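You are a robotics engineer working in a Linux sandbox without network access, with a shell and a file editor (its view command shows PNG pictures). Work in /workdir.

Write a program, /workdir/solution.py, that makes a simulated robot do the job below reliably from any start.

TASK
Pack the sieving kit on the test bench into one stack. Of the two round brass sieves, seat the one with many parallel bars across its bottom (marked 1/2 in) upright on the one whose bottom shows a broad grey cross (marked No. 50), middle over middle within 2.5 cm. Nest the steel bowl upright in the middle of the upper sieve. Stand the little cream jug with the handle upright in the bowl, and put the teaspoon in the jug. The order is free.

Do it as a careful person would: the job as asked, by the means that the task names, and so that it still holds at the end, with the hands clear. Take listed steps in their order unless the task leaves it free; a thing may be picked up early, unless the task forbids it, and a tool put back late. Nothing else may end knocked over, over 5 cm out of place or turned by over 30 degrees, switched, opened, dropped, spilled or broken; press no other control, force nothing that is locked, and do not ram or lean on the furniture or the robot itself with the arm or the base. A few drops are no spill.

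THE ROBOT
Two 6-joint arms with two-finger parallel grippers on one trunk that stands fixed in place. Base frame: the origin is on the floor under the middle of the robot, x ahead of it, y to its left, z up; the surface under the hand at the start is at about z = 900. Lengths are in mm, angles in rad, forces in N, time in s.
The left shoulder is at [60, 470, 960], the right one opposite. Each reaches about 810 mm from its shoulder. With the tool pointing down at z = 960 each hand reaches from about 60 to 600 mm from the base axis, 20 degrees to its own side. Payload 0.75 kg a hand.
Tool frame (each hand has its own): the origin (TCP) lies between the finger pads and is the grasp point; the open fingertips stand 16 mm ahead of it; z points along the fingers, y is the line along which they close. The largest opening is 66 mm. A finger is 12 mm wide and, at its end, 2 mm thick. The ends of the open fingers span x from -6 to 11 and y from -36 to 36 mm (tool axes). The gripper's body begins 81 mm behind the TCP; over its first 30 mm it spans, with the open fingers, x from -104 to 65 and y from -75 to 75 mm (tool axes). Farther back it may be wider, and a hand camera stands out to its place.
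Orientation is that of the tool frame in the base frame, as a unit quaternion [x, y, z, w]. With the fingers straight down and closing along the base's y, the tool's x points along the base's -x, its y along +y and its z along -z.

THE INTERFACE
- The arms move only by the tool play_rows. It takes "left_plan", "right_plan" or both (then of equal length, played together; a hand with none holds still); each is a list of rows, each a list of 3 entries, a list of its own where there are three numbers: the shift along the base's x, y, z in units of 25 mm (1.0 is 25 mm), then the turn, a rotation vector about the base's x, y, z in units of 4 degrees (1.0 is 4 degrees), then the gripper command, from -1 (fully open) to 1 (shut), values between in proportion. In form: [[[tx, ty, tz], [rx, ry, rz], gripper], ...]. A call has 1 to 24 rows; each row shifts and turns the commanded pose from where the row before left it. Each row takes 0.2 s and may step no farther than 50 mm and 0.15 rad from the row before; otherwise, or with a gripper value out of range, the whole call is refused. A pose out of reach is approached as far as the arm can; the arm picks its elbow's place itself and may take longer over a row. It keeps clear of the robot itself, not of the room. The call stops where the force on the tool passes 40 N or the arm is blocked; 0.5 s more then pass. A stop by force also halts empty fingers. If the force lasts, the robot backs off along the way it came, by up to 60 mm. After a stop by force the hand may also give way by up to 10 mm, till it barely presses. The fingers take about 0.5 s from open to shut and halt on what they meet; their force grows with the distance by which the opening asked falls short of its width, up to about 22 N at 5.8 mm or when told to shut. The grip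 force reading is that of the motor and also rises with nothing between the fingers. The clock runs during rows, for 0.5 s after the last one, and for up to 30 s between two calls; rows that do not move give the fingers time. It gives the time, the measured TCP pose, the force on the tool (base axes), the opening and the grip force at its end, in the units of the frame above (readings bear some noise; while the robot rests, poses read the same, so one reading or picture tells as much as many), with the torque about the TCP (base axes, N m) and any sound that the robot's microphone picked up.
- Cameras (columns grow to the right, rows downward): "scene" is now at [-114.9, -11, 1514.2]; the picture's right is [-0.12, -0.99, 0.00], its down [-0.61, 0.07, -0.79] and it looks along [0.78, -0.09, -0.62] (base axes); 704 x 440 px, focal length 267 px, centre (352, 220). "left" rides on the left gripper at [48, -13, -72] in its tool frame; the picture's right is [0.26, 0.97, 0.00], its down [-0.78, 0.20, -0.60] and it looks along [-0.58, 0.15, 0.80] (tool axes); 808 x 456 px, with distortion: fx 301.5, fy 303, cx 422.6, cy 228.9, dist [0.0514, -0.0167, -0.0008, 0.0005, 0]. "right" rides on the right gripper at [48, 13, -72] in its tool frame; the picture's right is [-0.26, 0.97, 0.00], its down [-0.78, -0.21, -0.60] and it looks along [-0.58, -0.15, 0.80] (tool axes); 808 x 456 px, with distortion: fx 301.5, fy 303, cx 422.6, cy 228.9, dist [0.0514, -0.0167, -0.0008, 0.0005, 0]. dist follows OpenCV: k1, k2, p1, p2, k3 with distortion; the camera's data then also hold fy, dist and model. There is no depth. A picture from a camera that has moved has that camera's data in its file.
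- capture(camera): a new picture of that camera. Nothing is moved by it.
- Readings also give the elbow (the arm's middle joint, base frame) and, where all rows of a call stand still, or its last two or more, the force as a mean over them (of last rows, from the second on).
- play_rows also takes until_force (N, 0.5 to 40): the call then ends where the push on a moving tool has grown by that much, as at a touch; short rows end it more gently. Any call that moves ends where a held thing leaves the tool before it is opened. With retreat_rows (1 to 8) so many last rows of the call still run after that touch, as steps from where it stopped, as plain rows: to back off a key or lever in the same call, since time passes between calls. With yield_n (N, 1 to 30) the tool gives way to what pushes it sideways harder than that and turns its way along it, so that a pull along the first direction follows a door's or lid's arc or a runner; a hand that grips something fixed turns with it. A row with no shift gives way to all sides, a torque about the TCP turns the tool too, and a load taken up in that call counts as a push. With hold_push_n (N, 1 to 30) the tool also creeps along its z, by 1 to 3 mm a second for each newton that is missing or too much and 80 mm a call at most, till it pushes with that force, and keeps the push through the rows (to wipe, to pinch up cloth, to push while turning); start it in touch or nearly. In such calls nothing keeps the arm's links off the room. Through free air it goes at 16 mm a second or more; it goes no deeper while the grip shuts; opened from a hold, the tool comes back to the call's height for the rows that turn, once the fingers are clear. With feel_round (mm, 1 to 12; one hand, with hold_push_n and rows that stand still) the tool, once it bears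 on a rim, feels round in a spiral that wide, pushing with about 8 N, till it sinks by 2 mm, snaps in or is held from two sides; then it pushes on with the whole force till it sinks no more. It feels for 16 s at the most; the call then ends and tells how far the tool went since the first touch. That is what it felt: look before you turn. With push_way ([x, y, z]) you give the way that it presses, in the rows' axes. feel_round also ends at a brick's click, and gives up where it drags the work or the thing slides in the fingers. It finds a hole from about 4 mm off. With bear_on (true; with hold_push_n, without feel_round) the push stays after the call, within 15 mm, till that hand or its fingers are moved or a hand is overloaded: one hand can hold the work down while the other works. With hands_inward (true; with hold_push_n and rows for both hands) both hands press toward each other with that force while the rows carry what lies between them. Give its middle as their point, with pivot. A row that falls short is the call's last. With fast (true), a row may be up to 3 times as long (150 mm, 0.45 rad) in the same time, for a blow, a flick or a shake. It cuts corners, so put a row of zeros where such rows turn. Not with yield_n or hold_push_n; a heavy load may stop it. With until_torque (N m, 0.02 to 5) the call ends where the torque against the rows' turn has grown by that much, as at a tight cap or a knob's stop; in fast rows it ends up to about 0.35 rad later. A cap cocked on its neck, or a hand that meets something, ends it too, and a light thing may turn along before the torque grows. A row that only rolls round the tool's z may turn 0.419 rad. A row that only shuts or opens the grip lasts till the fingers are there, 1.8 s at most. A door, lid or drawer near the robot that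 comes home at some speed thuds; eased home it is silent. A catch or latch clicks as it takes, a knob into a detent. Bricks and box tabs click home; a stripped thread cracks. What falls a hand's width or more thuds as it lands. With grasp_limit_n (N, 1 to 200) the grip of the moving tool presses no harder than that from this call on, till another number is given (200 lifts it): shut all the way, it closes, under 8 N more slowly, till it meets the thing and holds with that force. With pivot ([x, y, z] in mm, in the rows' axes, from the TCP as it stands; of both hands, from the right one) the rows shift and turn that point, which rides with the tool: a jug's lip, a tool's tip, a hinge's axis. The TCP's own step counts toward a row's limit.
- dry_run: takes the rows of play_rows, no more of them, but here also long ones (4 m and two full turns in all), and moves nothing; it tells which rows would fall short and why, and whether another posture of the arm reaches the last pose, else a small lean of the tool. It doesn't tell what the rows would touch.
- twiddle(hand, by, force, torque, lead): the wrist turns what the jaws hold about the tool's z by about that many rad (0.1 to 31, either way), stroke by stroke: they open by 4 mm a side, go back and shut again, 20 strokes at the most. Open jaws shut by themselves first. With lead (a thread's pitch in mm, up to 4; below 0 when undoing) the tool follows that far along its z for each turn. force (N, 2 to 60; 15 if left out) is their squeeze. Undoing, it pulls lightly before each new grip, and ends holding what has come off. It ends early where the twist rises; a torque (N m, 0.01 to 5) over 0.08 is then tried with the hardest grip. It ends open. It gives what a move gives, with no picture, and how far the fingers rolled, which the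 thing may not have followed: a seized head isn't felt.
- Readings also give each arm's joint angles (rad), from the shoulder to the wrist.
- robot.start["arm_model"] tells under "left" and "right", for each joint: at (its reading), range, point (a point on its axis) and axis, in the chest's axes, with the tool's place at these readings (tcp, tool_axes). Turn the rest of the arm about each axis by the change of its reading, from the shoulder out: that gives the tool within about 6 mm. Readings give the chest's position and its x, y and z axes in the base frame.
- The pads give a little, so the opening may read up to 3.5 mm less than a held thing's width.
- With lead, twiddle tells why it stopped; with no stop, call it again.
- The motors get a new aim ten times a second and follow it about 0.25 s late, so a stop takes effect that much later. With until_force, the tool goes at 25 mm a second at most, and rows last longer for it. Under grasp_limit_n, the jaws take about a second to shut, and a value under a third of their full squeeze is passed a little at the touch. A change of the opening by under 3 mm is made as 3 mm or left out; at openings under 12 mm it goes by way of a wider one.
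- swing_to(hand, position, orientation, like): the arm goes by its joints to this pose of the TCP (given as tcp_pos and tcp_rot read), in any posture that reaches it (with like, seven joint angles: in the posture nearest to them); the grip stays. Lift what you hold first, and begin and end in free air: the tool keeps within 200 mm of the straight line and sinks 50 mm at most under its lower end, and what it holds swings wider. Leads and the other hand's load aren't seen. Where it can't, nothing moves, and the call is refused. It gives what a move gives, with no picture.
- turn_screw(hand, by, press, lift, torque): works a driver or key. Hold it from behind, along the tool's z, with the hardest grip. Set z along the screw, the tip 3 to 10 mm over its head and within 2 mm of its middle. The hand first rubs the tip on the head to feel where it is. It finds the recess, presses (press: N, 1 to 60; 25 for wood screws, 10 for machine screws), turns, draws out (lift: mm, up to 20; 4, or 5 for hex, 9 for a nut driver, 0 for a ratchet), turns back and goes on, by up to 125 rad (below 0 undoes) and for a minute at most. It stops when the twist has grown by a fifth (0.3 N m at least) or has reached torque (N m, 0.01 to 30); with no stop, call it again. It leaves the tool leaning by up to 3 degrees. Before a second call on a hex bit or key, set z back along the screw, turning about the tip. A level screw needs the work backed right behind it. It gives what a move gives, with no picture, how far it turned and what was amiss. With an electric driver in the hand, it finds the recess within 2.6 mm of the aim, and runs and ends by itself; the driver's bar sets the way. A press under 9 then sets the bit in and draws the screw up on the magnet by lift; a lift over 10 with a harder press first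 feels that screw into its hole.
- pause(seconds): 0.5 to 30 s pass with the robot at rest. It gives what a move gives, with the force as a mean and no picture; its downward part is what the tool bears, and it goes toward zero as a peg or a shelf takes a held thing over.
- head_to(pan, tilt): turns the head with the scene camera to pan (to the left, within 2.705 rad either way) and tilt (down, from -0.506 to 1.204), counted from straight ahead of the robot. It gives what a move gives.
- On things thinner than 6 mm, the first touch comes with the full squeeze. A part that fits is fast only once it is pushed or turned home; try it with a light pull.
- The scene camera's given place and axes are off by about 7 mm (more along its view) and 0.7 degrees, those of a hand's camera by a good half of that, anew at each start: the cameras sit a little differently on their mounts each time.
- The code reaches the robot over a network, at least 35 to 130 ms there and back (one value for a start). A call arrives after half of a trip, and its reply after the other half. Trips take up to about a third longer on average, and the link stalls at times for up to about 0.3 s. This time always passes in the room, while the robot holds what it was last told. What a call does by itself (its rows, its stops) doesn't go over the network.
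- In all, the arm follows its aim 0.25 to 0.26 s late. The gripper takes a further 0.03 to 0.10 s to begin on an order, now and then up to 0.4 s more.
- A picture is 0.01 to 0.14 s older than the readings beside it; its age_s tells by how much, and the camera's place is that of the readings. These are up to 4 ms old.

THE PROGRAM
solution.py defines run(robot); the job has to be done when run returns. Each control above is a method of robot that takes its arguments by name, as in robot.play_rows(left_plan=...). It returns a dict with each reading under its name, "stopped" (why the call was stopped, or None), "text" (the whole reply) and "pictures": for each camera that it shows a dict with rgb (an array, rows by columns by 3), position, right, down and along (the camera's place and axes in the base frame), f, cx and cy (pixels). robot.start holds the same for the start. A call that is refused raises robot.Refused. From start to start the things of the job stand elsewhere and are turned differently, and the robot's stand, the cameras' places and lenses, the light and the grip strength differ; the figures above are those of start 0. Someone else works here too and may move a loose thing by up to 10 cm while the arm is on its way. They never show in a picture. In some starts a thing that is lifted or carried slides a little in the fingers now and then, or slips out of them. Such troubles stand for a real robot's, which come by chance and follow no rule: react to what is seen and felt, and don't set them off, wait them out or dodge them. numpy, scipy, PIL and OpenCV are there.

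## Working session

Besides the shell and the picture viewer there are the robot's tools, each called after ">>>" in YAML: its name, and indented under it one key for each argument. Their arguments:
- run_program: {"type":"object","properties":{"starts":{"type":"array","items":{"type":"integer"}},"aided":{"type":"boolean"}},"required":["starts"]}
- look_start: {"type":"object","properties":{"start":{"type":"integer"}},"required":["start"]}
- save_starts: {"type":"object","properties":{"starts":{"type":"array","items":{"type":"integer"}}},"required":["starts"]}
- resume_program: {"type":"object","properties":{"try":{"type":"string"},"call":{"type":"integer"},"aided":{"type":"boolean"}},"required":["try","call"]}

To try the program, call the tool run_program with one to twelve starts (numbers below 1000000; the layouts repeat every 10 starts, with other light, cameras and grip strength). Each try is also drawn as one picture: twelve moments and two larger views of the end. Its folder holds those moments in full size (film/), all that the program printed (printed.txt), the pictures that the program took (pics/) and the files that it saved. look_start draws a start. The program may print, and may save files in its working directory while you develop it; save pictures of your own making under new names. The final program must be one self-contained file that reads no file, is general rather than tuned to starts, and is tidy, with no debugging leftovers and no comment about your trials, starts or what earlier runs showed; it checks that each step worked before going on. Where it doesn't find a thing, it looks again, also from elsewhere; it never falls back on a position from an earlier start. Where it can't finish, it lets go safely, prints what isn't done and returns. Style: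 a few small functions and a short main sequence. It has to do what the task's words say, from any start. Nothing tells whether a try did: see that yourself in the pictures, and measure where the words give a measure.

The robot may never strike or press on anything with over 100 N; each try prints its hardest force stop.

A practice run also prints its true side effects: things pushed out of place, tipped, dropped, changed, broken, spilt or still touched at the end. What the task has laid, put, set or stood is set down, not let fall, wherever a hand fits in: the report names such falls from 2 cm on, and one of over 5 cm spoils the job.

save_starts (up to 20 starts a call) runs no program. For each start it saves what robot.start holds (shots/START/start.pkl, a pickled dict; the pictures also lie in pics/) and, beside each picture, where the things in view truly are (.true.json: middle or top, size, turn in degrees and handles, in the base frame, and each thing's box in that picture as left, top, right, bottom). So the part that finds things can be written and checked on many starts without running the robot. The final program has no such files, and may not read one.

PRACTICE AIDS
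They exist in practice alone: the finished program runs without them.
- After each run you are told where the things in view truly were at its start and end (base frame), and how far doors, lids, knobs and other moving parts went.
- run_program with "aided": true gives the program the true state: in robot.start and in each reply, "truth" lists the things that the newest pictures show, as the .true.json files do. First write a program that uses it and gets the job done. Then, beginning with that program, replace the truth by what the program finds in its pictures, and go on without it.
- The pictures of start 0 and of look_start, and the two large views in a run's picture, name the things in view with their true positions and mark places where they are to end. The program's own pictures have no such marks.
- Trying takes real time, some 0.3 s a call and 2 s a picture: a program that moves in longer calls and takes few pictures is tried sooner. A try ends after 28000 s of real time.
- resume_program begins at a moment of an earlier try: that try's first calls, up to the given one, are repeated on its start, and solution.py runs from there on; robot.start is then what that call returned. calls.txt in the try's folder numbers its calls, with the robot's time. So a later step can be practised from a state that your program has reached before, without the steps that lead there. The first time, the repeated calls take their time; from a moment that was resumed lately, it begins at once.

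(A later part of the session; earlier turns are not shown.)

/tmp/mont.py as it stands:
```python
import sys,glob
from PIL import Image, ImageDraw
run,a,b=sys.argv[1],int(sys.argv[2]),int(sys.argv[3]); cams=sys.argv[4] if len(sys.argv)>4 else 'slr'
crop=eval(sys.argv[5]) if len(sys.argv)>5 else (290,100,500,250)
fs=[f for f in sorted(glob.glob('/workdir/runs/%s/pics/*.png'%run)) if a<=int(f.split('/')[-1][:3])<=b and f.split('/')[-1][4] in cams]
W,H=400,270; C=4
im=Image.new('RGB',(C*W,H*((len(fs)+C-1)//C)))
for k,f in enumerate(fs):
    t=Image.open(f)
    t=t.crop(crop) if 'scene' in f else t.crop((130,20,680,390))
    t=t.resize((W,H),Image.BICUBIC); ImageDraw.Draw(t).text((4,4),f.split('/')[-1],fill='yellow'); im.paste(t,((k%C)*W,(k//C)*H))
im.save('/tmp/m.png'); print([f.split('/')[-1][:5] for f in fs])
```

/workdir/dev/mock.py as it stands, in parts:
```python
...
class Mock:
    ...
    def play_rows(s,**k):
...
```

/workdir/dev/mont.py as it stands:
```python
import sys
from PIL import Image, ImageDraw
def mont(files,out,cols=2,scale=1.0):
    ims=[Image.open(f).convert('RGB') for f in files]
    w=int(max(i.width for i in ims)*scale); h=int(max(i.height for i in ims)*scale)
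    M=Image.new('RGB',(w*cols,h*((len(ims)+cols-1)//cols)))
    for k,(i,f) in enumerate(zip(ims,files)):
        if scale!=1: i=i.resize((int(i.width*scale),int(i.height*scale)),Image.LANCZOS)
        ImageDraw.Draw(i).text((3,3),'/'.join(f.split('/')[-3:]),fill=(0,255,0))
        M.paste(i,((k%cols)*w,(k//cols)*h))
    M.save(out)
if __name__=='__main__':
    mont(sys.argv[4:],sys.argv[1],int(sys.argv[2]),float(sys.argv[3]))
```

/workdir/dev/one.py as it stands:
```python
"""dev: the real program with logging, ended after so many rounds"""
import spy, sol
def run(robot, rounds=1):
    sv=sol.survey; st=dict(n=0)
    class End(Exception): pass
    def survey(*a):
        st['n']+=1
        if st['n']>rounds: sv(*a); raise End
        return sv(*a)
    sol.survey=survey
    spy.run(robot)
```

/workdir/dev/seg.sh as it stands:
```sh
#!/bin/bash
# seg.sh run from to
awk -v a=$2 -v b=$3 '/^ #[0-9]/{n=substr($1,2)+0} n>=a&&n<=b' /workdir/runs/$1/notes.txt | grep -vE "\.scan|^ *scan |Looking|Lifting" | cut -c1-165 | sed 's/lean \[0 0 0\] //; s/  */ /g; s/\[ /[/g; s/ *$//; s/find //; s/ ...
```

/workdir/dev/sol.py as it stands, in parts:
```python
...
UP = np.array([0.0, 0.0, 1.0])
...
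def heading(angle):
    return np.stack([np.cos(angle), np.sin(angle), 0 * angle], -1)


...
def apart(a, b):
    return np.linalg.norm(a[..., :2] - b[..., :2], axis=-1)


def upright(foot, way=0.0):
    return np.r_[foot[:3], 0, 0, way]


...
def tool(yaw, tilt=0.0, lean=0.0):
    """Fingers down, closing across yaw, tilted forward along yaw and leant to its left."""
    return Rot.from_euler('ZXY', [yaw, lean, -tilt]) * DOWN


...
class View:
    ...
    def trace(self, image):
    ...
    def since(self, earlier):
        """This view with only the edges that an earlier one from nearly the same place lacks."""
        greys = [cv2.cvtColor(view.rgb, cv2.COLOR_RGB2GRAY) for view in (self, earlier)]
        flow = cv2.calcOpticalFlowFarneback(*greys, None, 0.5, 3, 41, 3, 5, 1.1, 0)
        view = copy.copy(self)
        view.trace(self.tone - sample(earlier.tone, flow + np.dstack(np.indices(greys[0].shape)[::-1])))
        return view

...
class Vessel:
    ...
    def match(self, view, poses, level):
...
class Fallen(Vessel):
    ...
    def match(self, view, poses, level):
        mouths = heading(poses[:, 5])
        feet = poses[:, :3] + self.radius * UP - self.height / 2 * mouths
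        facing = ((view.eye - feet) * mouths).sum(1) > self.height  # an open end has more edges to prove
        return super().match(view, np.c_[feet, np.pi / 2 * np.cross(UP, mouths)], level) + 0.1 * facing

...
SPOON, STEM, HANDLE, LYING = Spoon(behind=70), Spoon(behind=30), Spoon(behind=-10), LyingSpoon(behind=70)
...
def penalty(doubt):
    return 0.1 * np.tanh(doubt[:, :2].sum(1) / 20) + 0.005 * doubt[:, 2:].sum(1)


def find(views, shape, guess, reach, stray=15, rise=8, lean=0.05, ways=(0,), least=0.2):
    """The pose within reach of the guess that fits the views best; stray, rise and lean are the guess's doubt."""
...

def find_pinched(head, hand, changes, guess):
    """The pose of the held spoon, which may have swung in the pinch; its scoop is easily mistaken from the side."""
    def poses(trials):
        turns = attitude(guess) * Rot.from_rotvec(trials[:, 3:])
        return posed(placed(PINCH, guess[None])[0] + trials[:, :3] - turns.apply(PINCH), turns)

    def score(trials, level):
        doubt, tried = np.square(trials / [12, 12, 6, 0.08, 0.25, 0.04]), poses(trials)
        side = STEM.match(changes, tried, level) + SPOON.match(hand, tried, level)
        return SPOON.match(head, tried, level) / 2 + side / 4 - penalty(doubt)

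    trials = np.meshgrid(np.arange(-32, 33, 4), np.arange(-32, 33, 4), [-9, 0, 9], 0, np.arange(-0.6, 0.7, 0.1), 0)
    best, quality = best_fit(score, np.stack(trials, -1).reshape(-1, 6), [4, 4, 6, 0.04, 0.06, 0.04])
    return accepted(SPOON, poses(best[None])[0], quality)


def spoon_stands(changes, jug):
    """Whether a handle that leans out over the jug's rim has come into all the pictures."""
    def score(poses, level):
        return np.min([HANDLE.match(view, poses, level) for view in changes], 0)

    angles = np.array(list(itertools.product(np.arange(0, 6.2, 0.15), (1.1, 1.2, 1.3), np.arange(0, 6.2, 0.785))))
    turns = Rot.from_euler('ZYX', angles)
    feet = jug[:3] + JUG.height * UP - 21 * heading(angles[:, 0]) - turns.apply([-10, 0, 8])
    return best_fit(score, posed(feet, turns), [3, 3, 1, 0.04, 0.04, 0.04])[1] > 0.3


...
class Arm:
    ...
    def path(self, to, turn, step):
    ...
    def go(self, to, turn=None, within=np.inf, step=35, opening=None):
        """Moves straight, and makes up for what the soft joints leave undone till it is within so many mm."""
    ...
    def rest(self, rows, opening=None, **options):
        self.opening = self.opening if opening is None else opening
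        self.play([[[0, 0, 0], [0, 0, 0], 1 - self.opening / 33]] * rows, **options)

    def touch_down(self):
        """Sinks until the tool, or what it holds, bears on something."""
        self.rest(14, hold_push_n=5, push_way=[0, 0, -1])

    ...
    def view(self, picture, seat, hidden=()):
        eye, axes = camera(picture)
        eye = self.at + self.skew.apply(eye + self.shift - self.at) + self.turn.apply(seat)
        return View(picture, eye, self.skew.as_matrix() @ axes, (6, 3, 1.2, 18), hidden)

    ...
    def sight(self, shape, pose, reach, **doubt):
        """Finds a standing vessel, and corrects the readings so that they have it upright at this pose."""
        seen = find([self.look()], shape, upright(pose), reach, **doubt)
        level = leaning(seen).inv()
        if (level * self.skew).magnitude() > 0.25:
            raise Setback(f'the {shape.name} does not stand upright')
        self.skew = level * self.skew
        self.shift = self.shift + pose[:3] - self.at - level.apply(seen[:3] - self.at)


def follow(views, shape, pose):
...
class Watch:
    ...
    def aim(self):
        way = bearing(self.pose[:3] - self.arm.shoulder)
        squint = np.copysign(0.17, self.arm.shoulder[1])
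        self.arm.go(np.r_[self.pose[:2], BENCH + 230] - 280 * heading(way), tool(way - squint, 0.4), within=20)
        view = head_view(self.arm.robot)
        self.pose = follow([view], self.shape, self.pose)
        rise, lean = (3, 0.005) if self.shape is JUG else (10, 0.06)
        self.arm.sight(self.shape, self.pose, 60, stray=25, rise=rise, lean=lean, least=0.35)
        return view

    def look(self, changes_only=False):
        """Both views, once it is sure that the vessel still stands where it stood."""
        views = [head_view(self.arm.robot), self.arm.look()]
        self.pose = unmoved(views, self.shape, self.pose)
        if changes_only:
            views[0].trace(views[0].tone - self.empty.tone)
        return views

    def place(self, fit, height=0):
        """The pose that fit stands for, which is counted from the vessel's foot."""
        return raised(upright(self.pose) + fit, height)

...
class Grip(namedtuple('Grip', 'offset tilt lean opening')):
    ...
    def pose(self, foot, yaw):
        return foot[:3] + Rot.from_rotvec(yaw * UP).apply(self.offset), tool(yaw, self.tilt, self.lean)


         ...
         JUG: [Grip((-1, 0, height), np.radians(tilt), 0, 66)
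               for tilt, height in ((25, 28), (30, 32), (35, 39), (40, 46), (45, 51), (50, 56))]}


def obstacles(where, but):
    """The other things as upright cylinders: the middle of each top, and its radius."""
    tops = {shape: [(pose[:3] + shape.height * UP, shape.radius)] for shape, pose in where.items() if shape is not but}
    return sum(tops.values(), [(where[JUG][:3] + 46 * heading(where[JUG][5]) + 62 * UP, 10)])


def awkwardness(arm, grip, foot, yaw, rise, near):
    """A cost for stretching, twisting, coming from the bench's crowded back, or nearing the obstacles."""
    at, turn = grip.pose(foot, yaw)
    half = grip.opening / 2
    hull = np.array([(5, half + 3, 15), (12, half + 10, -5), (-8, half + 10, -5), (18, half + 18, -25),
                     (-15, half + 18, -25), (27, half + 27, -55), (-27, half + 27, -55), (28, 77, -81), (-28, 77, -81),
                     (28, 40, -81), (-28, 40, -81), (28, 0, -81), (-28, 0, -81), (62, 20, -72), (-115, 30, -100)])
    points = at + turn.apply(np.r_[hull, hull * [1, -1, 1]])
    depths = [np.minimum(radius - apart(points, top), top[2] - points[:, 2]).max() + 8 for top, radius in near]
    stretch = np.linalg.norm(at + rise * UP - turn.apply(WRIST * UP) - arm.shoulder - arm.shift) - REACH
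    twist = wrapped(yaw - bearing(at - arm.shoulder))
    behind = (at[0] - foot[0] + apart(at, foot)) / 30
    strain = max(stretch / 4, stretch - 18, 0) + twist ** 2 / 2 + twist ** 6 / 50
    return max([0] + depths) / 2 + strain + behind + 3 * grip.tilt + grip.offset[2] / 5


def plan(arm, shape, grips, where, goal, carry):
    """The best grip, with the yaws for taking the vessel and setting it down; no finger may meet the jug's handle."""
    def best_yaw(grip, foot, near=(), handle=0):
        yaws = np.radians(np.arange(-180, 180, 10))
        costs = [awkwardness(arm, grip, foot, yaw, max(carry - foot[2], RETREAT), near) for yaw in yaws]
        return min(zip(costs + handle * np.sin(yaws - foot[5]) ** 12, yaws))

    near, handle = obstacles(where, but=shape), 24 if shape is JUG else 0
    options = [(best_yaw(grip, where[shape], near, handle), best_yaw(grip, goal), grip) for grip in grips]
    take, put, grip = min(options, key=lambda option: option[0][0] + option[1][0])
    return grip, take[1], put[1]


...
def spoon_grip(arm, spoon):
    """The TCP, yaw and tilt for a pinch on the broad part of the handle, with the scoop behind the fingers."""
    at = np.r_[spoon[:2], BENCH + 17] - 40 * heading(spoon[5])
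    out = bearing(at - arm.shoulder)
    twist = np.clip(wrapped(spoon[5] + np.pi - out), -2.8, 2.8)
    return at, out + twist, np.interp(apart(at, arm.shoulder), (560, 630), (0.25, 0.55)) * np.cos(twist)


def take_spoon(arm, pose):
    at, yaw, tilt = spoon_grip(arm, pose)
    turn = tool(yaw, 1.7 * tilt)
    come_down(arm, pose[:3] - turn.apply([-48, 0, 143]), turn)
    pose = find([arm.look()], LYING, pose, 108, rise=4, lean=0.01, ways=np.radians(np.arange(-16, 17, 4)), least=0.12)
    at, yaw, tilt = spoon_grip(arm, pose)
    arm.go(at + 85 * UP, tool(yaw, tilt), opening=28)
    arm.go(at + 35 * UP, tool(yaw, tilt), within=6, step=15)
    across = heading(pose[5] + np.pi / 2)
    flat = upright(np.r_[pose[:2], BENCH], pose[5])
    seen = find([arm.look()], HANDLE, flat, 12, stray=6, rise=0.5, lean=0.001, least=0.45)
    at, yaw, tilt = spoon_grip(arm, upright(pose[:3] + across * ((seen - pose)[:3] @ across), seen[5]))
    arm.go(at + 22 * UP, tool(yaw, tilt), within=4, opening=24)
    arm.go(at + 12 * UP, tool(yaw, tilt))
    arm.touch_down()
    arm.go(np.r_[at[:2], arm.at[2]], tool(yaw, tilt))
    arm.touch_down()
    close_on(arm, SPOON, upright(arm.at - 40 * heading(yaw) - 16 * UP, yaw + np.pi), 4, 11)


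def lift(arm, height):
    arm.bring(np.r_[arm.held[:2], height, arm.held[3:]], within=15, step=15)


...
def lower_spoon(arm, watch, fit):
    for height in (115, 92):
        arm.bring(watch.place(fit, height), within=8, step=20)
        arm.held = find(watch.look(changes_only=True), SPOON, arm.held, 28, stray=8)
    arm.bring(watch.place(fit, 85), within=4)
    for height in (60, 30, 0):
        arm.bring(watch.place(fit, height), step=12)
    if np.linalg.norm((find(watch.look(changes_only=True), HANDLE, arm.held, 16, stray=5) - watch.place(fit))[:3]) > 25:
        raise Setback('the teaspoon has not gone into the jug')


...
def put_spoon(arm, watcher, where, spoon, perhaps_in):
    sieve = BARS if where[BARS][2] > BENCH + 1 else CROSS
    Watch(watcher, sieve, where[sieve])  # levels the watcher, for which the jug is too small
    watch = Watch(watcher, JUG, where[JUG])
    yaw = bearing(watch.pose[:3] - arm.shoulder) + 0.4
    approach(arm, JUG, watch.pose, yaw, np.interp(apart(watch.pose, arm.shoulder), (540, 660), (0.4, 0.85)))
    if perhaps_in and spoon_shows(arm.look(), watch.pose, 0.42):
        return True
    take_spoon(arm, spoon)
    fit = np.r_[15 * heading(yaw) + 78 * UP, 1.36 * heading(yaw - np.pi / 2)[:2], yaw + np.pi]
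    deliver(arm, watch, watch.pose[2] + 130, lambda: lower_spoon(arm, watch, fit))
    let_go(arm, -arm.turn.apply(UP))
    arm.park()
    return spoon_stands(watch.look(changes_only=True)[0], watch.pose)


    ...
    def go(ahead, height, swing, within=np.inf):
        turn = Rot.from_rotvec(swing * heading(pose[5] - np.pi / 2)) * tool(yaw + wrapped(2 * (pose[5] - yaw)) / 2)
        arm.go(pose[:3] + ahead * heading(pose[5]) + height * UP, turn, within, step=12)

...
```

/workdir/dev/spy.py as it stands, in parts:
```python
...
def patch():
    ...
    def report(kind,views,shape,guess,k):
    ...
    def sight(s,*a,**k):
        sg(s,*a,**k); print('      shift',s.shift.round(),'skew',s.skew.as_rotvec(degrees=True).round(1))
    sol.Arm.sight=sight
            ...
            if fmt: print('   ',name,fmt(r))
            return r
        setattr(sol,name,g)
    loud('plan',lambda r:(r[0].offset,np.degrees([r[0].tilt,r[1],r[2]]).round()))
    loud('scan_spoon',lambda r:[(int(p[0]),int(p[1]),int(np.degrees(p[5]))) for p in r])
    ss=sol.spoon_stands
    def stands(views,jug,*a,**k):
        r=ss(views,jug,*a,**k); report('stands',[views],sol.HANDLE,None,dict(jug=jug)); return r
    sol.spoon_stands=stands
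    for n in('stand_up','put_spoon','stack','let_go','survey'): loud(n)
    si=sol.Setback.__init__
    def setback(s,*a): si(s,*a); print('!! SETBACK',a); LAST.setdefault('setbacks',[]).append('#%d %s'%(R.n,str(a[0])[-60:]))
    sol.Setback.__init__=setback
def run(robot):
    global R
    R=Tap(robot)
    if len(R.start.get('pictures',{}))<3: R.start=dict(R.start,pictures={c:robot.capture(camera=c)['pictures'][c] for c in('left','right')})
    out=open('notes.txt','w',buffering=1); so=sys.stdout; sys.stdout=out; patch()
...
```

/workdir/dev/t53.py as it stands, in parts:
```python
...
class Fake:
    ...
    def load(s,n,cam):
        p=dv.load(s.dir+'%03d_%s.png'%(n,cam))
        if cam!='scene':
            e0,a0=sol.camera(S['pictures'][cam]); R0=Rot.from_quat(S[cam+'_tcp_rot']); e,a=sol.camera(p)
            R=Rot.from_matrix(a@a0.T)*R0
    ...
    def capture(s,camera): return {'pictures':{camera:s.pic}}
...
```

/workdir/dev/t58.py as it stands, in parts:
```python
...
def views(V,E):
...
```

View /tmp/a.png

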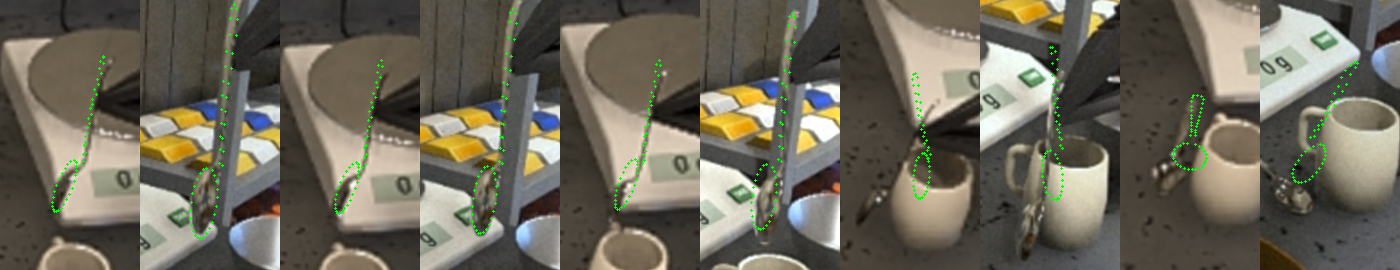

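```bash
cd /workdir/dev; python3 - <<'E'
p='sol.py'; s=open(p).read()
def rep(a,b):
    global s
    assert s.count(a)==1,a
    s=s.replace(a,b)
rep("0.04, 0.04, 0.04])[1] > 0.3\n","0.04, 0.04, 0.04])[1] > 0.23\n")
rep('''def find_pinched(head, hand, changes, guess):
    """The pose of the held spoon, which may have swung in the pinch; its scoop is easily mistaken from the side."""
''','''def find_pinched(views, changes, guess):
    """The pose of the held spoon, which may have swung in the pinch; the hand sees its scoop among reflections."""
''')
rep('''        side = STEM.match(changes, tried, level) + SPOON.match(hand, tried, level)
        return SPOON.match(head, tried, level) / 2 + side / 4 - penalty(doubt)
''','''        by_hand = STEM.match(changes[1], tried, level) + SPOON.match(views[1], tried, level)
        return SPOON.match(changes[0], tried, level) / 2 + by_hand / 4 - penalty(doubt)
''')
rep("np.arange(-0.6, 0.7, 0.1), 0)","np.arange(-0.8, 0.9, 0.1), 0)")
rep("[12, 12, 6, 0.08, 0.25, 0.04]","[12, 12, 6, 0.08, 0.3, 0.04]")
rep('''        seen = find([self.look()], shape, upright(pose), reach, **doubt)
''','''        view = self.look()
        seen = find([view], shape, upright(pose), reach, **doubt)
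''')
rep("level.apply(seen[:3] - self.at)\n","level.apply(seen[:3] - self.at)\n        return view\n")
rep('''        self.arm.sight(self.shape, self.pose, 60, stray=25, rise=rise, lean=lean, least=0.35)
        return view

    def look(self, changes_only=False):''','''        return view, self.arm.sight(self.shape, self.pose, 60, stray=25, rise=rise, lean=lean, least=0.35)

    def look(self):''')
rep('''        if changes_only:
            views[0].trace(views[0].tone - self.empty.tone)
        return views
''','''        return views

    def changes(self, views):
        return [view.since(empty) for view, empty in zip(views, self.empty)]
''')
rep('''        arm.held = find(watch.look(changes_only=True), SPOON, arm.held, 28, stray=8)
''','''        views = watch.look()
        arm.held = find_pinched(views, watch.changes(views), arm.held)
''')
rep("find(watch.look(changes_only=True), HANDLE","find(watch.changes(watch.look()), HANDLE")
rep("spoon_stands(watch.look(changes_only=True)[0], watch.pose)","spoon_stands(watch.changes(watch.look()), watch.pose)")
rep("    return at, out + twist,","    return at, out + twist,")
open(p,'w').write(s)
p='spy.py'; s=open(p).read()
rep("report('stands',[views],","report('stands',views,")
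rep("sg(s,*a,**k); print('      shift',s.shift.round(),'skew',s.skew.as_rotvec(degrees=True).round(1))","r=sg(s,*a,**k); print('      shift',s.shift.round(),'skew',s.skew.as_rotvec(degrees=True).round(1)); return r")
rep("    sol.spoon_stands=stands\n","""    sol.spoon_stands=stands
    fp=sol.find_pinched; ac=sol.accepted
    def accepted(shape,pose,q,*a): LAST['r']=(pose,q); return ac(shape,pose,q,*a)
    sol.accepted=accepted
    def pinched(views,changes,guess):
        try: return fp(views,changes,guess)
        finally: report('pinched',views,sol.SPOON,guess,{})
    sol.find_pinched=pinched
""")
open(p,'w').write(s)
E
awk 'length>120{print FILENAME": "FNR": "length}' sol.py; cd ..; bash dev/seg.sh 064_start214 14 29 | cut -c1-140; python3 /tmp/mont.py 063_start214 16 100 r; cat runs/063_start214/calls.txt | sed -n 18,34p | tr '\n' ';'
```

```text
 #15 r d [-126 95 9] at [362 -142 1064] F [-10 -14 -9] gap 66.1
 #16 r d [1 -1 -43] at [363 -140 1028] F [1 3 6] gap 66.1
 [r17] teaspoon q0.34 [482 -143 897] d[6 -6 -3] lean [0 0 180] ERR [13 -5 -3] true [469 -138 907] tilt 0 yaw 180.0
 #18 r d [143 -8 -22] at [504 -151 1000] F [-20 -15 -7] gap 28.1
 #19 r d [2 3 -43] at [508 -146 963] F [5 5 9] gap 27.7
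 #20 r d [-2 -2 -6] at [505 -147 950] F [10 9 7] gap 27.7
 #21 r d [1 -1 7] at [504 -149 950] F [-16 -10 -6] gap 27.9
 #22 r d [2 1 6] at [508 -149 958] F [-17 -14 -6] gap 28.1
 [r23] teaspoon q0.75 [480 -137 900] d[-2 6 0] lean [0 0 180] ERR [11 1 0] true [469 -138 907] tilt 0 yaw 180.0
 #24 r d [-2 6 -14] at [509 -143 954] F [4 2 7] gap 23.9
 #25 r d [-3 1 -10] at [506 -144 944] F [2 1 6] gap 23.9
 #26 r d [0 1 -11] at [506 -142 933] F [4 2 6] gap 23.9
 #27 r PUSH 3.3s [0 0 0] at [505 -141 918] F [4 4 18] gap 24.7
 #28 r d [1 -1 0] at [505 -141 918] F [-6 -3 14] gap 24.7
 #29 r PUSH 3.4s [0 0 0] at [505 -141 918] F [-2 -1 14] gap 24.5
['016_r', '020_r', '023_r', '051_r', '052_r', '055_r', '062_r', '091_r', '092_r', '095_r', '100_r']
18 26.4 s play_rows;19 27.6 s play_rows;20 27.7 s capture;21 29.1 s play_rows;22 29.9 s play_rows;23 33.3 s play_rows;24 34.1 s play_rows;25 37.5 s play_rows;26 39.0 s play_rows;27 42.1 s play_rows;28 43.9 s play_rows;29 45.1 s play_rows;30 46.6 s play_rows;31 47.9 s play_rows;32 50.8 s play_rows;33 52.0 s head_to;34 52.0 s capture;
```

View /tmp/m.png

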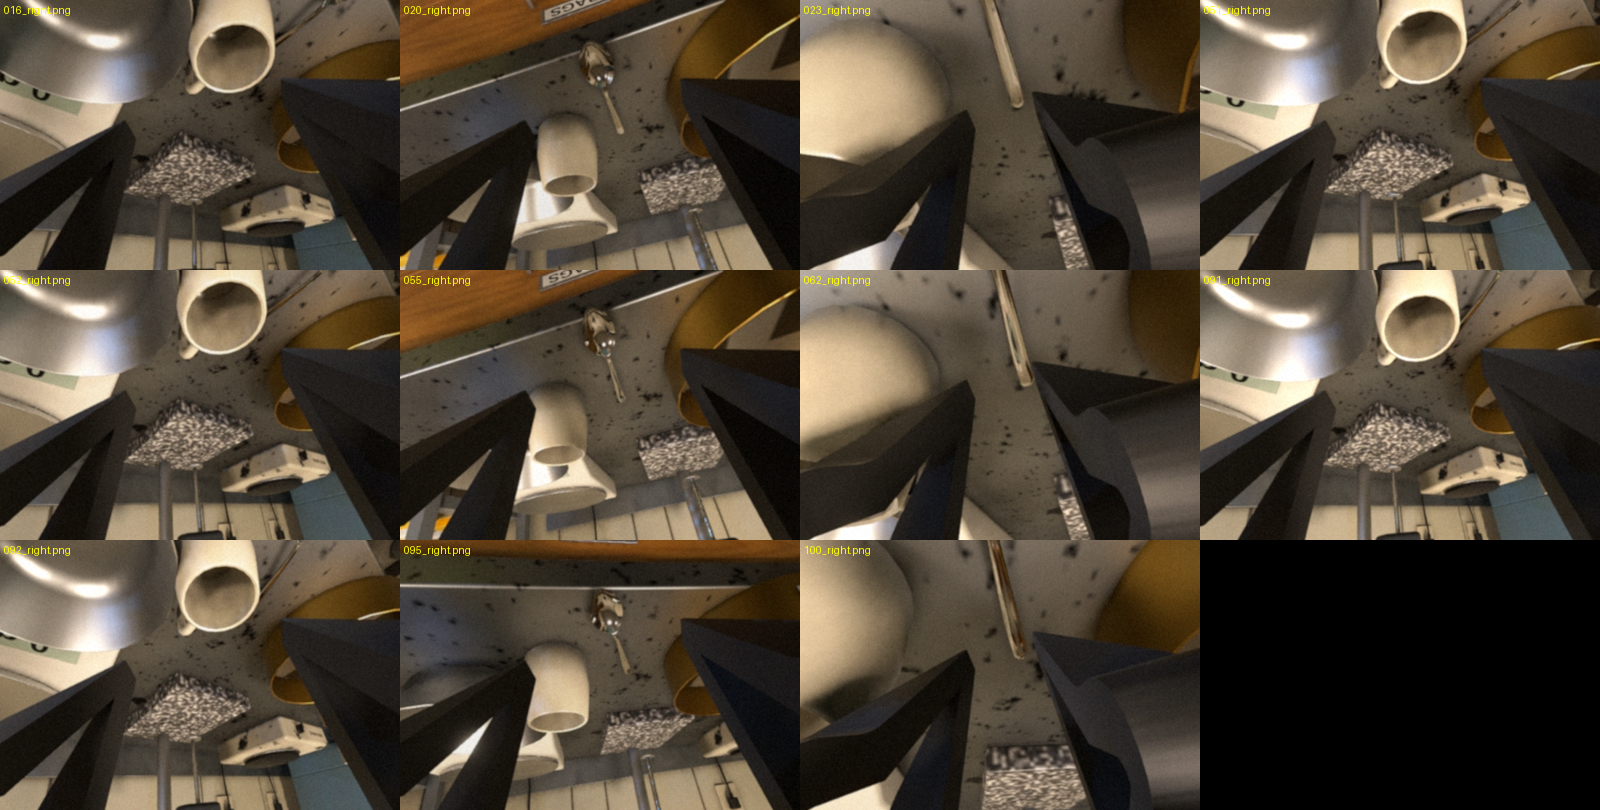

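```bash
cd /workdir/dev; python3 - <<'E'
p='sol.py'; s=open(p).read()
def rep(a,b):
    global s
    assert s.count(a)==1,a
    s=s.replace(a,b)
rep('''def awkwardness(arm, grip, foot, yaw, rise, near):
    """A cost for stretching, twisting, coming from the bench's crowded back, or nearing the obstacles."""
    at, turn = grip.pose(foot, yaw)
    half = grip.opening / 2
''','''def crowding(at, turn, opening, near):
    """How far the gripper, with a margin round it, reaches into the obstacles."""
    half = opening / 2
''')
rep('''    depths = [np.minimum(radius - apart(points, top), top[2] - points[:, 2]).max() + 8 for top, radius in near]
''','''    depths = [np.minimum(radius - apart(points, top), top[2] - points[:, 2]).max() + 8 for top, radius in near]
    return max([0] + depths)


def awkwardness(arm, grip, foot, yaw, rise, near):
    """A cost for stretching, twisting, coming from the bench's crowded back, or nearing the obstacles."""
    at, turn = grip.pose(foot, yaw)
''')
rep("return max([0] + depths) / 2 + strain","return crowding(at, turn, grip.opening, near) / 2 + strain")
rep('''def take_spoon(arm, pose):
''','''def take_spoon(arm, pose, near):
''')
rep('''    arm.go(at + 85 * UP, tool(yaw, tilt), opening=28)
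    arm.go(at + 35 * UP, tool(yaw, tilt), within=6, step=15)
''','''    lean = min(np.linspace(-0.3, 0.3, 7), key=lambda lean: crowding(at, tool(yaw, tilt, lean), 28, near) + 9 * abs(lean))
    arm.go(at + 85 * UP, tool(yaw, tilt, lean), opening=28)
    arm.go(at + 35 * UP, tool(yaw, tilt, lean), within=6, step=15)
''')
rep('''    arm.go(at + 22 * UP, tool(yaw, tilt), within=4, opening=24)
    arm.go(at + 12 * UP, tool(yaw, tilt))
    arm.touch_down()
    arm.go(np.r_[at[:2], arm.at[2]], tool(yaw, tilt))
''','''    turn = tool(yaw, tilt, lean)
    arm.go(at + 22 * UP, turn, within=4, opening=24)
    arm.go(at + 12 * UP, turn)
    arm.touch_down()
    arm.go(np.r_[at[:2], arm.at[2]], turn)
''')
rep("take_spoon(arm, spoon)\n","take_spoon(arm, spoon, obstacles(where, but=SPOON))\n")
open(p,'w').write(s)
E
cat > t63.py <<'E'
import sys,glob,json,numpy as np
sys.path.insert(0,'/workdir/dev'); import sol
from types import SimpleNamespace as N
for s in range(10):
    f=sorted(glob.glob('/workdir/shots/%d/pics/*scene*.true.json'%s))[0]
    T=json.load(open(f)); T=T if isinstance(T,list) else T['things']
    sv=sorted([t for t in T if 'sieve' in t['name']],key=lambda t:-t['centre'][1])
    g=lambda k:[t for t in T if k in t['name']][0]
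    ft=lambda t:sol.upright(np.r_[t['centre'][:2],900.],np.radians(t['yaw']))
    where={sol.BARS:ft(sv[0]),sol.CROSS:ft(sv[1]),sol.BOWL:ft(g('weighing bowl')),sol.JUG:ft(g('jug'))}
    where[sol.JUG][:3]-=13.5*sol.heading(where[sol.JUG][5])
    arm=N(shoulder=np.array([60,-470,960.]),shift=np.zeros(3)); near=sol.obstacles(where,None)
    at,yaw,tilt=sol.spoon_grip(arm,ft(g('teaspoon')))
    print(s,round(np.degrees(yaw)),round(tilt,2),[round(sol.crowding(at,sol.tool(yaw,tilt,l),28,near)) for l in np.linspace(-.3,.3,7)])
E
python3 t63.py; awk 'length>120{print FILENAME": "FNR": "length}' sol.py
```

```text
0 180 -0.16 [9, 5, 0, 0, 0, 0, 0]
1 180 -0.16 [8, 0, 0, 0, 0, 0, 0]
2 180 -0.19 [18, 10, 8, 4, 0, 0, 0]
3 178 -0.16 [9, 4, 0, 0, 1, 4, 7]
4 0 0.2 [0, 3, 5, 7, 10, 12, 13]
5 -9 0.18 [0, 0, 0, 0, 0, 7, 5]
6 181 -0.19 [16, 13, 8, 3, 0, 0, 0]
7 180 -0.18 [8, 0, 0, 0, 0, 0, 0]
8 180 -0.18 [9, 5, 0, 0, 2, 4, 6]
9 180 -0.19 [9, 4, 0, 0, 0, 0, 0]
sol.py: 741: 121
```

```bash
cd /workdir/dev; python3 - <<'E'
p='sol.py'; s=open(p).read()
a="    lean = min(np.linspace(-0.3, 0.3, 7), key=lambda lean: crowding(at, tool(yaw, tilt, lean), 28, near) + 9 * abs(lean))\n"
b="    lean = min((crowding(at, tool(yaw, tilt, lean), 28, near) + 9 * abs(lean), lean) for lean in LEANS)[1]\n"
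assert a in s; s=s.replace(a,b)
a="               for tilt, height in ((25, 28), (30, 32), (35, 39), (40, 46), (45, 51), (50, 56))]}\n"
s=s.replace(a,a+"LEANS = np.linspace(-0.3, 0.3, 7)  # by which the hand keeps clear of the spoon's neighbours\n")
open(p,'w').write(s)
E
awk 'length>120{print FILENAME": "FNR": "length}' sol.py; cd ..; cat > solution.py <<'E'
import sys; sys.path.insert(0,'/workdir/dev')
import one
def run(robot): one.run(robot,1)
E
```

```text
(no output)
```

>>> run_program:
  starts: [214,204,212]
  aided: true

```text
start 214: the program ran to its end; ended at 49 s after 35 calls; force stops 0; side effects: none; picture: runs/065_start214/film.png
truly, at the start (base frame, mm): test sieve middle [530.0, 260.0, 926.0], turned 0.0 degrees; test sieve middle [496.0, 23.0, 926.0], turned -87.0 degrees; weighing bowl middle [545.0, -297.0, 930.0], turned 0.0 degrees; creamer jug middle [512.0, -200.0, 937.0], turned 0.0 degrees; teaspoon middle [469.0, -138.0, 907.0], turned 180.0 degrees; pan of damp stone middle [510.0, 490.0, 952.0], turned -87.0 degrees; pan of damp stone middle [510.0, 490.0, 917.0], turned -90.0 degrees; tin of asphalt binder middle [510.0, 660.0, 927.0], turned 0.0 degrees; sample cup middle [660.0, 490.0, 955.0], turned 0.0 degrees; asphalt core middle [510.0, 770.0, 931.0], turned 0.0 degrees; sample oven power switch middle [606.0, 715.0, 957.0], turned to -12.0 degrees (shut -12.0, open 12.0)
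truly, at the end (base frame, mm): test sieve middle [530.0, 260.0, 926.0], turned 0.0 degrees; test sieve middle [496.0, 23.0, 926.0], turned -87.0 degrees; weighing bowl middle [545.0, -297.0, 930.0], turned 0.0 degrees; creamer jug middle [512.0, -200.0, 937.0], turned 0.0 degrees; teaspoon middle [471.0, -125.0, 907.0], turned 164.0 degrees; pan of damp stone middle [510.0, 490.0, 952.0], turned -87.0 degrees; pan of damp stone middle [510.0, 490.0, 917.0], turned -90.0 degrees
truly, parts that move: sample oven power switch turns from -12 (shut) to 12 (open) degrees: -12 at the start, -12 to -12 on the way, -12 at the end; hot plate dial turns from 0 (shut) to 140 (open) degrees: 0 at the start, 0 to 0 on the way, 0 at the end; gauge plunger slides from 0 (shut) to 75 (open) mm: -0 at the start, -0 to -0 on the way, -0 at the end; bench balance tare key slides from 0 (shut) to 3 (open) mm: -0 at the start, -0 to -0 on the way, -0 at the end; bags drawer slides from 0 (shut) to 368 (open) mm: 0 at the start, 0 to 0 on the way, 0 at the end; discs drawer slides from 0 (shut) to 368 (open) mm: 0 at the start, 0 to 0 on the way, 0 at the end
one.run.<locals>.End
['#27 the fingers missed the teaspoon']

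start 204: the program ran to its end; ended at 48 s after 36 calls; force stops 0; side effects: none; picture: runs/065_start204/film.png
truly, at the start (base frame, mm): test sieve middle [530.0, 260.0, 926.0], turned 0.0 degrees; test sieve middle [496.0, 23.0, 926.0], turned -87.0 degrees; weighing bowl middle [545.0, -297.0, 930.0], turned 0.0 degrees; creamer jug middle [512.0, -200.0, 937.0], turned 0.0 degrees; teaspoon middle [469.0, -138.0, 907.0], turned 180.0 degrees; pan of damp stone middle [510.0, 490.0, 952.0], turned -87.0 degrees; pan of damp stone middle [510.0, 490.0, 917.0], turned -90.0 degrees; tin of asphalt binder middle [510.0, 660.0, 927.0], turned 0.0 degrees; sample cup middle [660.0, 490.0, 955.0], turned 0.0 degrees; asphalt core middle [510.0, 770.0, 931.0], turned 0.0 degrees; sample oven power switch middle [606.0, 715.0, 957.0], turned to -12.0 degrees (shut -12.0, open 12.0)
truly, at the end (base frame, mm): test sieve middle [530.0, 260.0, 926.0], turned 0.0 degrees; test sieve middle [496.0, 23.0, 926.0], turned -87.0 degrees; weighing bowl middle [545.0, -297.0, 930.0], turned 0.0 degrees; creamer jug middle [512.0, -200.0, 937.0], turned 0.0 degrees; teaspoon middle [471.0, -131.0, 907.0], turned 165.0 degrees; pan of damp stone middle [510.0, 490.0, 952.0], turned -87.0 degrees; pan of damp stone middle [510.0, 490.0, 917.0], turned -90.0 degrees; tin of asphalt binder middle [510.0, 660.0, 927.0], turned 0.0 degrees
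truly, parts that move: sample oven power switch turns from -12 (shut) to 12 (open) degrees: -12 at the start, -12 to -12 on the way, -12 at the end; hot plate dial turns from 0 (shut) to 140 (open) degrees: 0 at the start, 0 to 0 on the way, 0 at the end; gauge plunger slides from 0 (shut) to 75 (open) mm: -0 at the start, -0 to -0 on the way, -0 at the end; bench balance tare key slides from 0 (shut) to 3 (open) mm: -0 at the start, -0 to -0 on the way, -0 at the end; bags drawer slides from 0 (shut) to 368 (open) mm: 0 at the start, 0 to 0 on the way, 0 at the end; discs drawer slides from 0 (shut) to 368 (open) mm: 0 at the start, 0 to 0 on the way, 0 at the end
one.run.<locals>.End
['#28 the fingers missed the teaspoon']

start 212: the program ran to its end; ended at 79 s after 57 calls; force stops 0; side effects: none; picture: runs/065_start212/film.png
truly, at the start (base frame, mm): test sieve middle [480.0, 210.0, 926.0], turned 0.0 degrees; test sieve middle [442.0, -18.0, 926.0], turned -85.0 degrees; weighing bowl middle [438.0, -396.0, 930.0], turned 172.0 degrees; creamer jug middle [394.0, -242.0, 937.0], turned 98.0 degrees; teaspoon middle [460.0, -165.0, 907.0], turned 0.0 degrees; pan of damp stone middle [460.0, 440.0, 952.0], turned -87.0 degrees; pan of damp stone middle [460.0, 440.0, 917.0], turned -90.0 degrees; tin of asphalt binder middle [460.0, 610.0, 927.0], turned 0.0 degrees; asphalt core middle [460.0, 720.0, 931.0], turned 0.0 degrees; sample cup middle [610.0, 440.0, 955.0], turned 0.0 degrees; sample oven power switch middle [556.0, 665.0, 957.0], turned to -12.0 degrees (shut -12.0, open 12.0); sample oven door middle [545.0, 773.0, 1137.0], turned to 0.0 degrees (shut 0.0, open 110.0); gauge plunger middle [705.0, -100.0,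 1093.0], slid to -0.0 (shut 0.0, open 75.0)
truly, at the end (base frame, mm): test sieve middle [480.0, 210.0, 926.0], turned 0.0 degrees; test sieve middle [442.0, -18.0, 926.0], turned -85.0 degrees; weighing bowl middle [438.0, -396.0, 930.0], turned 172.0 degrees; creamer jug middle [394.0, -242.0, 937.0], turned 98.0 degrees; teaspoon middle [411.0, -239.0, 968.0], turned -120.0 degrees; pan of damp stone middle [460.0, 440.0, 952.0], turned -87.0 degrees; pan of damp stone middle [460.0, 440.0, 917.0], turned -90.0 degrees; tin of asphalt binder middle [460.0, 610.0, 927.0], turned 0.0 degrees; asphalt core middle [460.0, 720.0, 931.0], turned 0.0 degrees; sample oven power switch middle [556.0, 665.0, 957.0], turned to -12.0 degrees (shut -12.0, open 12.0); sample cup middle [610.0, 440.0, 955.0], turned 0.0 degrees; bench balance tare key middle [599.0, -455.0, 938.0], slid to -0.0 (shut 0.0, open 3.0); sample oven door middle [545.0, 773.0, 1137.0], turned to 0.0 degrees (shut 0.0, open 110.0)
truly, parts that move: sample oven power switch turns from -12 (shut) to 12 (open) degrees: -12 at the start, -12 to -12 on the way, -12 at the end; sample oven door turns from 0 (shut) to 110 (open) degrees: 0 at the start, 0 to 0 on the way, 0 at the end; gauge plunger slides from 0 (shut) to 75 (open) mm: -0 at the start, -0 to -0 on the way, -0 at the end; bench balance tare key slides from 0 (shut) to 3 (open) mm: -0 at the start, -0 to -0 on the way, -0 at the end; hot plate dial turns from 0 (shut) to 140 (open) degrees: 0 at the start, 0 to 0 on the way, 0 at the end; bags drawer slides from 0 (shut) to 368 (open) mm: 0 at the start, 0 to 0 on the way, 0 at the end
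one.run.<locals>.End
```

```bash
cd /workdir; cp dev/sol.py solution.py; for s in 214 204 212; do bash dev/seg.sh 065_start$s 17 80 | grep -E "PUSH|teaspoon|SETB|d \[0 0 0\]" | sed 's/ true.*tilt/ tilt/' | cut -c1-130; echo; done
```

```text
 [r21] teaspoon q0.53 [480 -136 900] d[-2 4 0] lean [0 0 182] ERR [11 2 0] tilt 0 yaw 180.0
 #24 r PUSH 3.4s [0 0 0] at [502 -138 919] F [15 15 11] gap 23.0
 #26 r PUSH 3.3s [0 0 0] at [504 -136 919] F [-2 0 10] gap 22.9
 #27 r d [0 0 0] at [504 -136 918] F [7 8 11] gap 1.4
!! SETBACK (the fingers missed the teaspoon,)
 #29 r d [0 0 0] at [505 -139 919] F [-13 -13 5] gap 22.5

 [r22] teaspoon q0.53 [463 -131 900] d[-7 4 0] lean [0 0 182] ERR [-6 7 0] tilt 0 yaw 180.0
 #25 r PUSH 3.4s [0 0 0] at [503 -139 919] F [13 15 14] gap 23.1
 #27 r PUSH 3.4s [0 0 0] at [504 -139 919] F [-8 -6 7] gap 23.2
 #28 r d [0 0 0] at [504 -140 920] F [1 2 9] gap 1.4
!! SETBACK (the fingers missed the teaspoon,)
 #30 r d [0 0 0] at [505 -141 919] F [-8 -6 4] gap 23.0

 [r18] teaspoon q0.43 [469 -173 897] d[8 3 -3] lean [0 0 -6] ERR [9 -8 -3] tilt 0 yaw 0.0
 [r21] teaspoon q0.68 [480 -176 900] d[10 -4 0] lean [0 0 -3] ERR [20 -11 0] tilt 0 yaw 0.0
 #27 r PUSH 3.4s [0 0 0] at [434 -166 917] F [4 3 11] gap 23.4
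 #29 r PUSH 3.4s [0 0 0] at [433 -168 918] F [-7 -6 9] gap 23.6
 #30 r d [0 0 0] at [433 -167 917] F [-3 -2 8] gap 6.5
 pinched [s36, l37] teaspoon q0.37 [403 -262 1106] d[4 -10 12] lean [58 -44 -124] ERR [-6 -9 -4] tilt 77 yaw -114.0
 pinched [s40, l41] teaspoon q0.33 [403 -256 1070] d[3 -1 1] lean [59 -48 -128] ERR [-5 -8 -2] tilt 82 yaw -125.0
 [s46, l47] teaspoon q0.37 [409 -256 976] d[7 -1 -2] lean [68 -50 -118] ERR [1 -7 -5] tilt 83 yaw -125.0
 #48 r d [0 0 0] at [396 -250 1005] F [2 -1 2] gap 28.1
 stands [s53, l54] teaspoon q0.33 [403 -252 966] lean [-80 80 40] ERR [-3 -8 -5] tilt 69 yaw -120.0
```

```bash
cd /workdir; cat > solution.py <<'E'
import numpy as np
from scipy.spatial.transform import Rotation as Rot
def run(robot):
    r=robot.start
    print(r['right_tcp_pos'],r['right_finger_gap'],r['right_contact_force'],Rot.from_quat(r['right_tcp_rot']).as_matrix()[:,1:].T.round(2))
    r=robot.capture(camera='left'); r=robot.capture(camera='right')
    print([(t['name'],t['centre'],t['tilt'],t['yaw']) for t in r['truth'] if 'jug' in t['name'] or 'spoon' in t['name']])
    r=robot.play_rows(right_plan=[[[0,0,0],[0,0,0],1]]*4); print(r['right_tcp_pos'],r['right_finger_gap'])
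    r=robot.capture(camera='right')
    print([(t['name'],t['centre'],t['tilt'],t['yaw']) for t in r['truth'] if 'jug' in t['name'] or 'spoon' in t['name']])
E
```

```text
(no output)
```

>>> resume_program:
  try: "063_start214"
  call: 25
  aided: true

```text
start 214: the program ran to its end; ended at 39 s after 4 calls; force stops 0; side effects: teaspoon is still touched; picture: runs/066_start214/film.png
truly, at the start (base frame, mm): test sieve middle [530.0, 260.0, 926.0], turned 0.0 degrees; test sieve middle [496.0, 23.0, 926.0], turned -87.0 degrees; weighing bowl middle [545.0, -297.0, 930.0], turned 0.0 degrees; creamer jug middle [512.0, -200.0, 937.0], turned 0.0 degrees; teaspoon middle [469.0, -138.0, 907.0], turned 180.0 degrees; pan of damp stone middle [510.0, 490.0, 952.0], turned -87.0 degrees; pan of damp stone middle [510.0, 490.0, 917.0], turned -90.0 degrees; tin of asphalt binder middle [510.0, 660.0, 927.0], turned 0.0 degrees; sample cup middle [660.0, 490.0, 955.0], turned 0.0 degrees; asphalt core middle [510.0, 770.0, 931.0], turned 0.0 degrees; sample oven power switch middle [606.0, 715.0, 957.0], turned to -12.0 degrees (shut -12.0, open 12.0)
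truly, at the end (base frame, mm): test sieve middle [530.0, 260.0, 926.0], turned 0.0 degrees; test sieve middle [496.0, 23.0, 926.0], turned -87.0 degrees; weighing bowl middle [546.0, -299.0, 930.0], turned 1.0 degrees; creamer jug middle [510.0, -202.0, 937.0], turned 3.0 degrees; teaspoon middle [469.0, -138.0, 907.0], turned 180.0 degrees; bags drawer middle [590.0, -150.0, 696.0], slid to 0.0 (shut 0.0, open 368.0); core height gauge middle [780.0, -50.0, 1040.0], turned -90.0 degrees; gauge plunger middle [755.0, -50.0, 1093.0], slid to -0.0 (shut 0.0, open 75.0); bench balance middle [760.0, -340.0, 929.0], turned -90.0 degrees; hot plate dial middle [684.0, 235.0, 939.0], turned to 0.0 degrees (shut 0.0, open 140.0)
truly, parts that move: sample oven power switch turns from -12 (shut) to 12 (open) degrees: -12 at the start, -12 to -12 on the way, -12 at the end; hot plate dial turns from 0 (shut) to 140 (open) degrees: 0 at the start, 0 to 0 on the way, 0 at the end; gauge plunger slides from 0 (shut) to 75 (open) mm: -0 at the start, -0 to -0 on the way, -0 at the end; bench balance tare key slides from 0 (shut) to 3 (open) mm: -0 at the start, -0 to -0 on the way, -0 at the end; bags drawer slides from 0 (shut) to 368 (open) mm: 0 at the start, 0 to 0 on the way, 0 at the end
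[505.7, -143.0, 926.5] 23.6 [12.2, 10.2, 12.5] [[-0.    1.    0.08]
 [ 0.21  0.08 -0.97]]
[('creamer jug', [510.0, -204.0, 938.0], 0, 3.0), ('teaspoon', [469.0, -138.0, 907.0], 0, 180.0)]
[504.0, -142.9, 924.8] 0.0
[('creamer jug', [510.0, -202.0, 937.0], 0, 3.0), ('teaspoon', [469.0, -138.0, 907.0], 0, 180.0)]
```

```bash
cd /workdir; cp dev/sol.py solution.py; python3 /tmp/mont.py 066_start214 1 100 lr
```

```text
['032_l', '033_r', '035_r']
```

View /tmp/m.png

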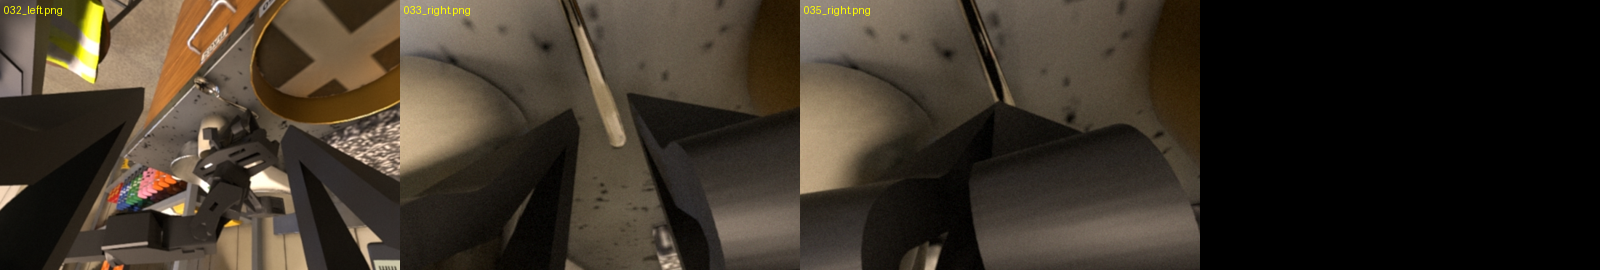

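```bash
cd /workdir/dev; python3 - <<'E'
p='sol.py'; s=open(p).read(); old=open('sol_v9.py').read()
def part(t,a,b): return t[t.index(a):t.index(b)]
s=s.replace(part(s,'def crowding','def plan('),part(old,'def awkwardness','def plan('))
s=s.replace(part(s,'def take_spoon','def lift('),part(old,'def take_spoon','def lift('))
def rep(a,b):
    global s
    assert s.count(a)==1,a
    s=s.replace(a,b)
rep("LEANS = np.linspace(-0.3, 0.3, 7)  # by which the hand keeps clear of the spoon's neighbours\n","")
rep("take_spoon(arm, spoon, obstacles(where, but=SPOON))","take_spoon(arm, spoon)")
rep('''    arm.go(np.r_[at[:2], arm.at[2]], tool(yaw, tilt))
    arm.touch_down()
''','''    arm.go(np.r_[at[:2], arm.at[2]], tool(yaw, tilt))
    arm.touch_down(opening=14)  # narrower, in case a finger rests on the spoon's neighbour
''')
rep('''    def touch_down(self):''','''    def touch_down(self, opening=None):''')
rep("self.rest(14, hold_push_n=5,","self.rest(14, opening, hold_push_n=5,")
open(p,'w').write(s)
E
cd ..; cat > solution.py <<'E'
import sys; sys.path.insert(0,'/workdir/dev')
import one
def run(robot): one.run(robot,1)
E
```

```text
(no output)
```

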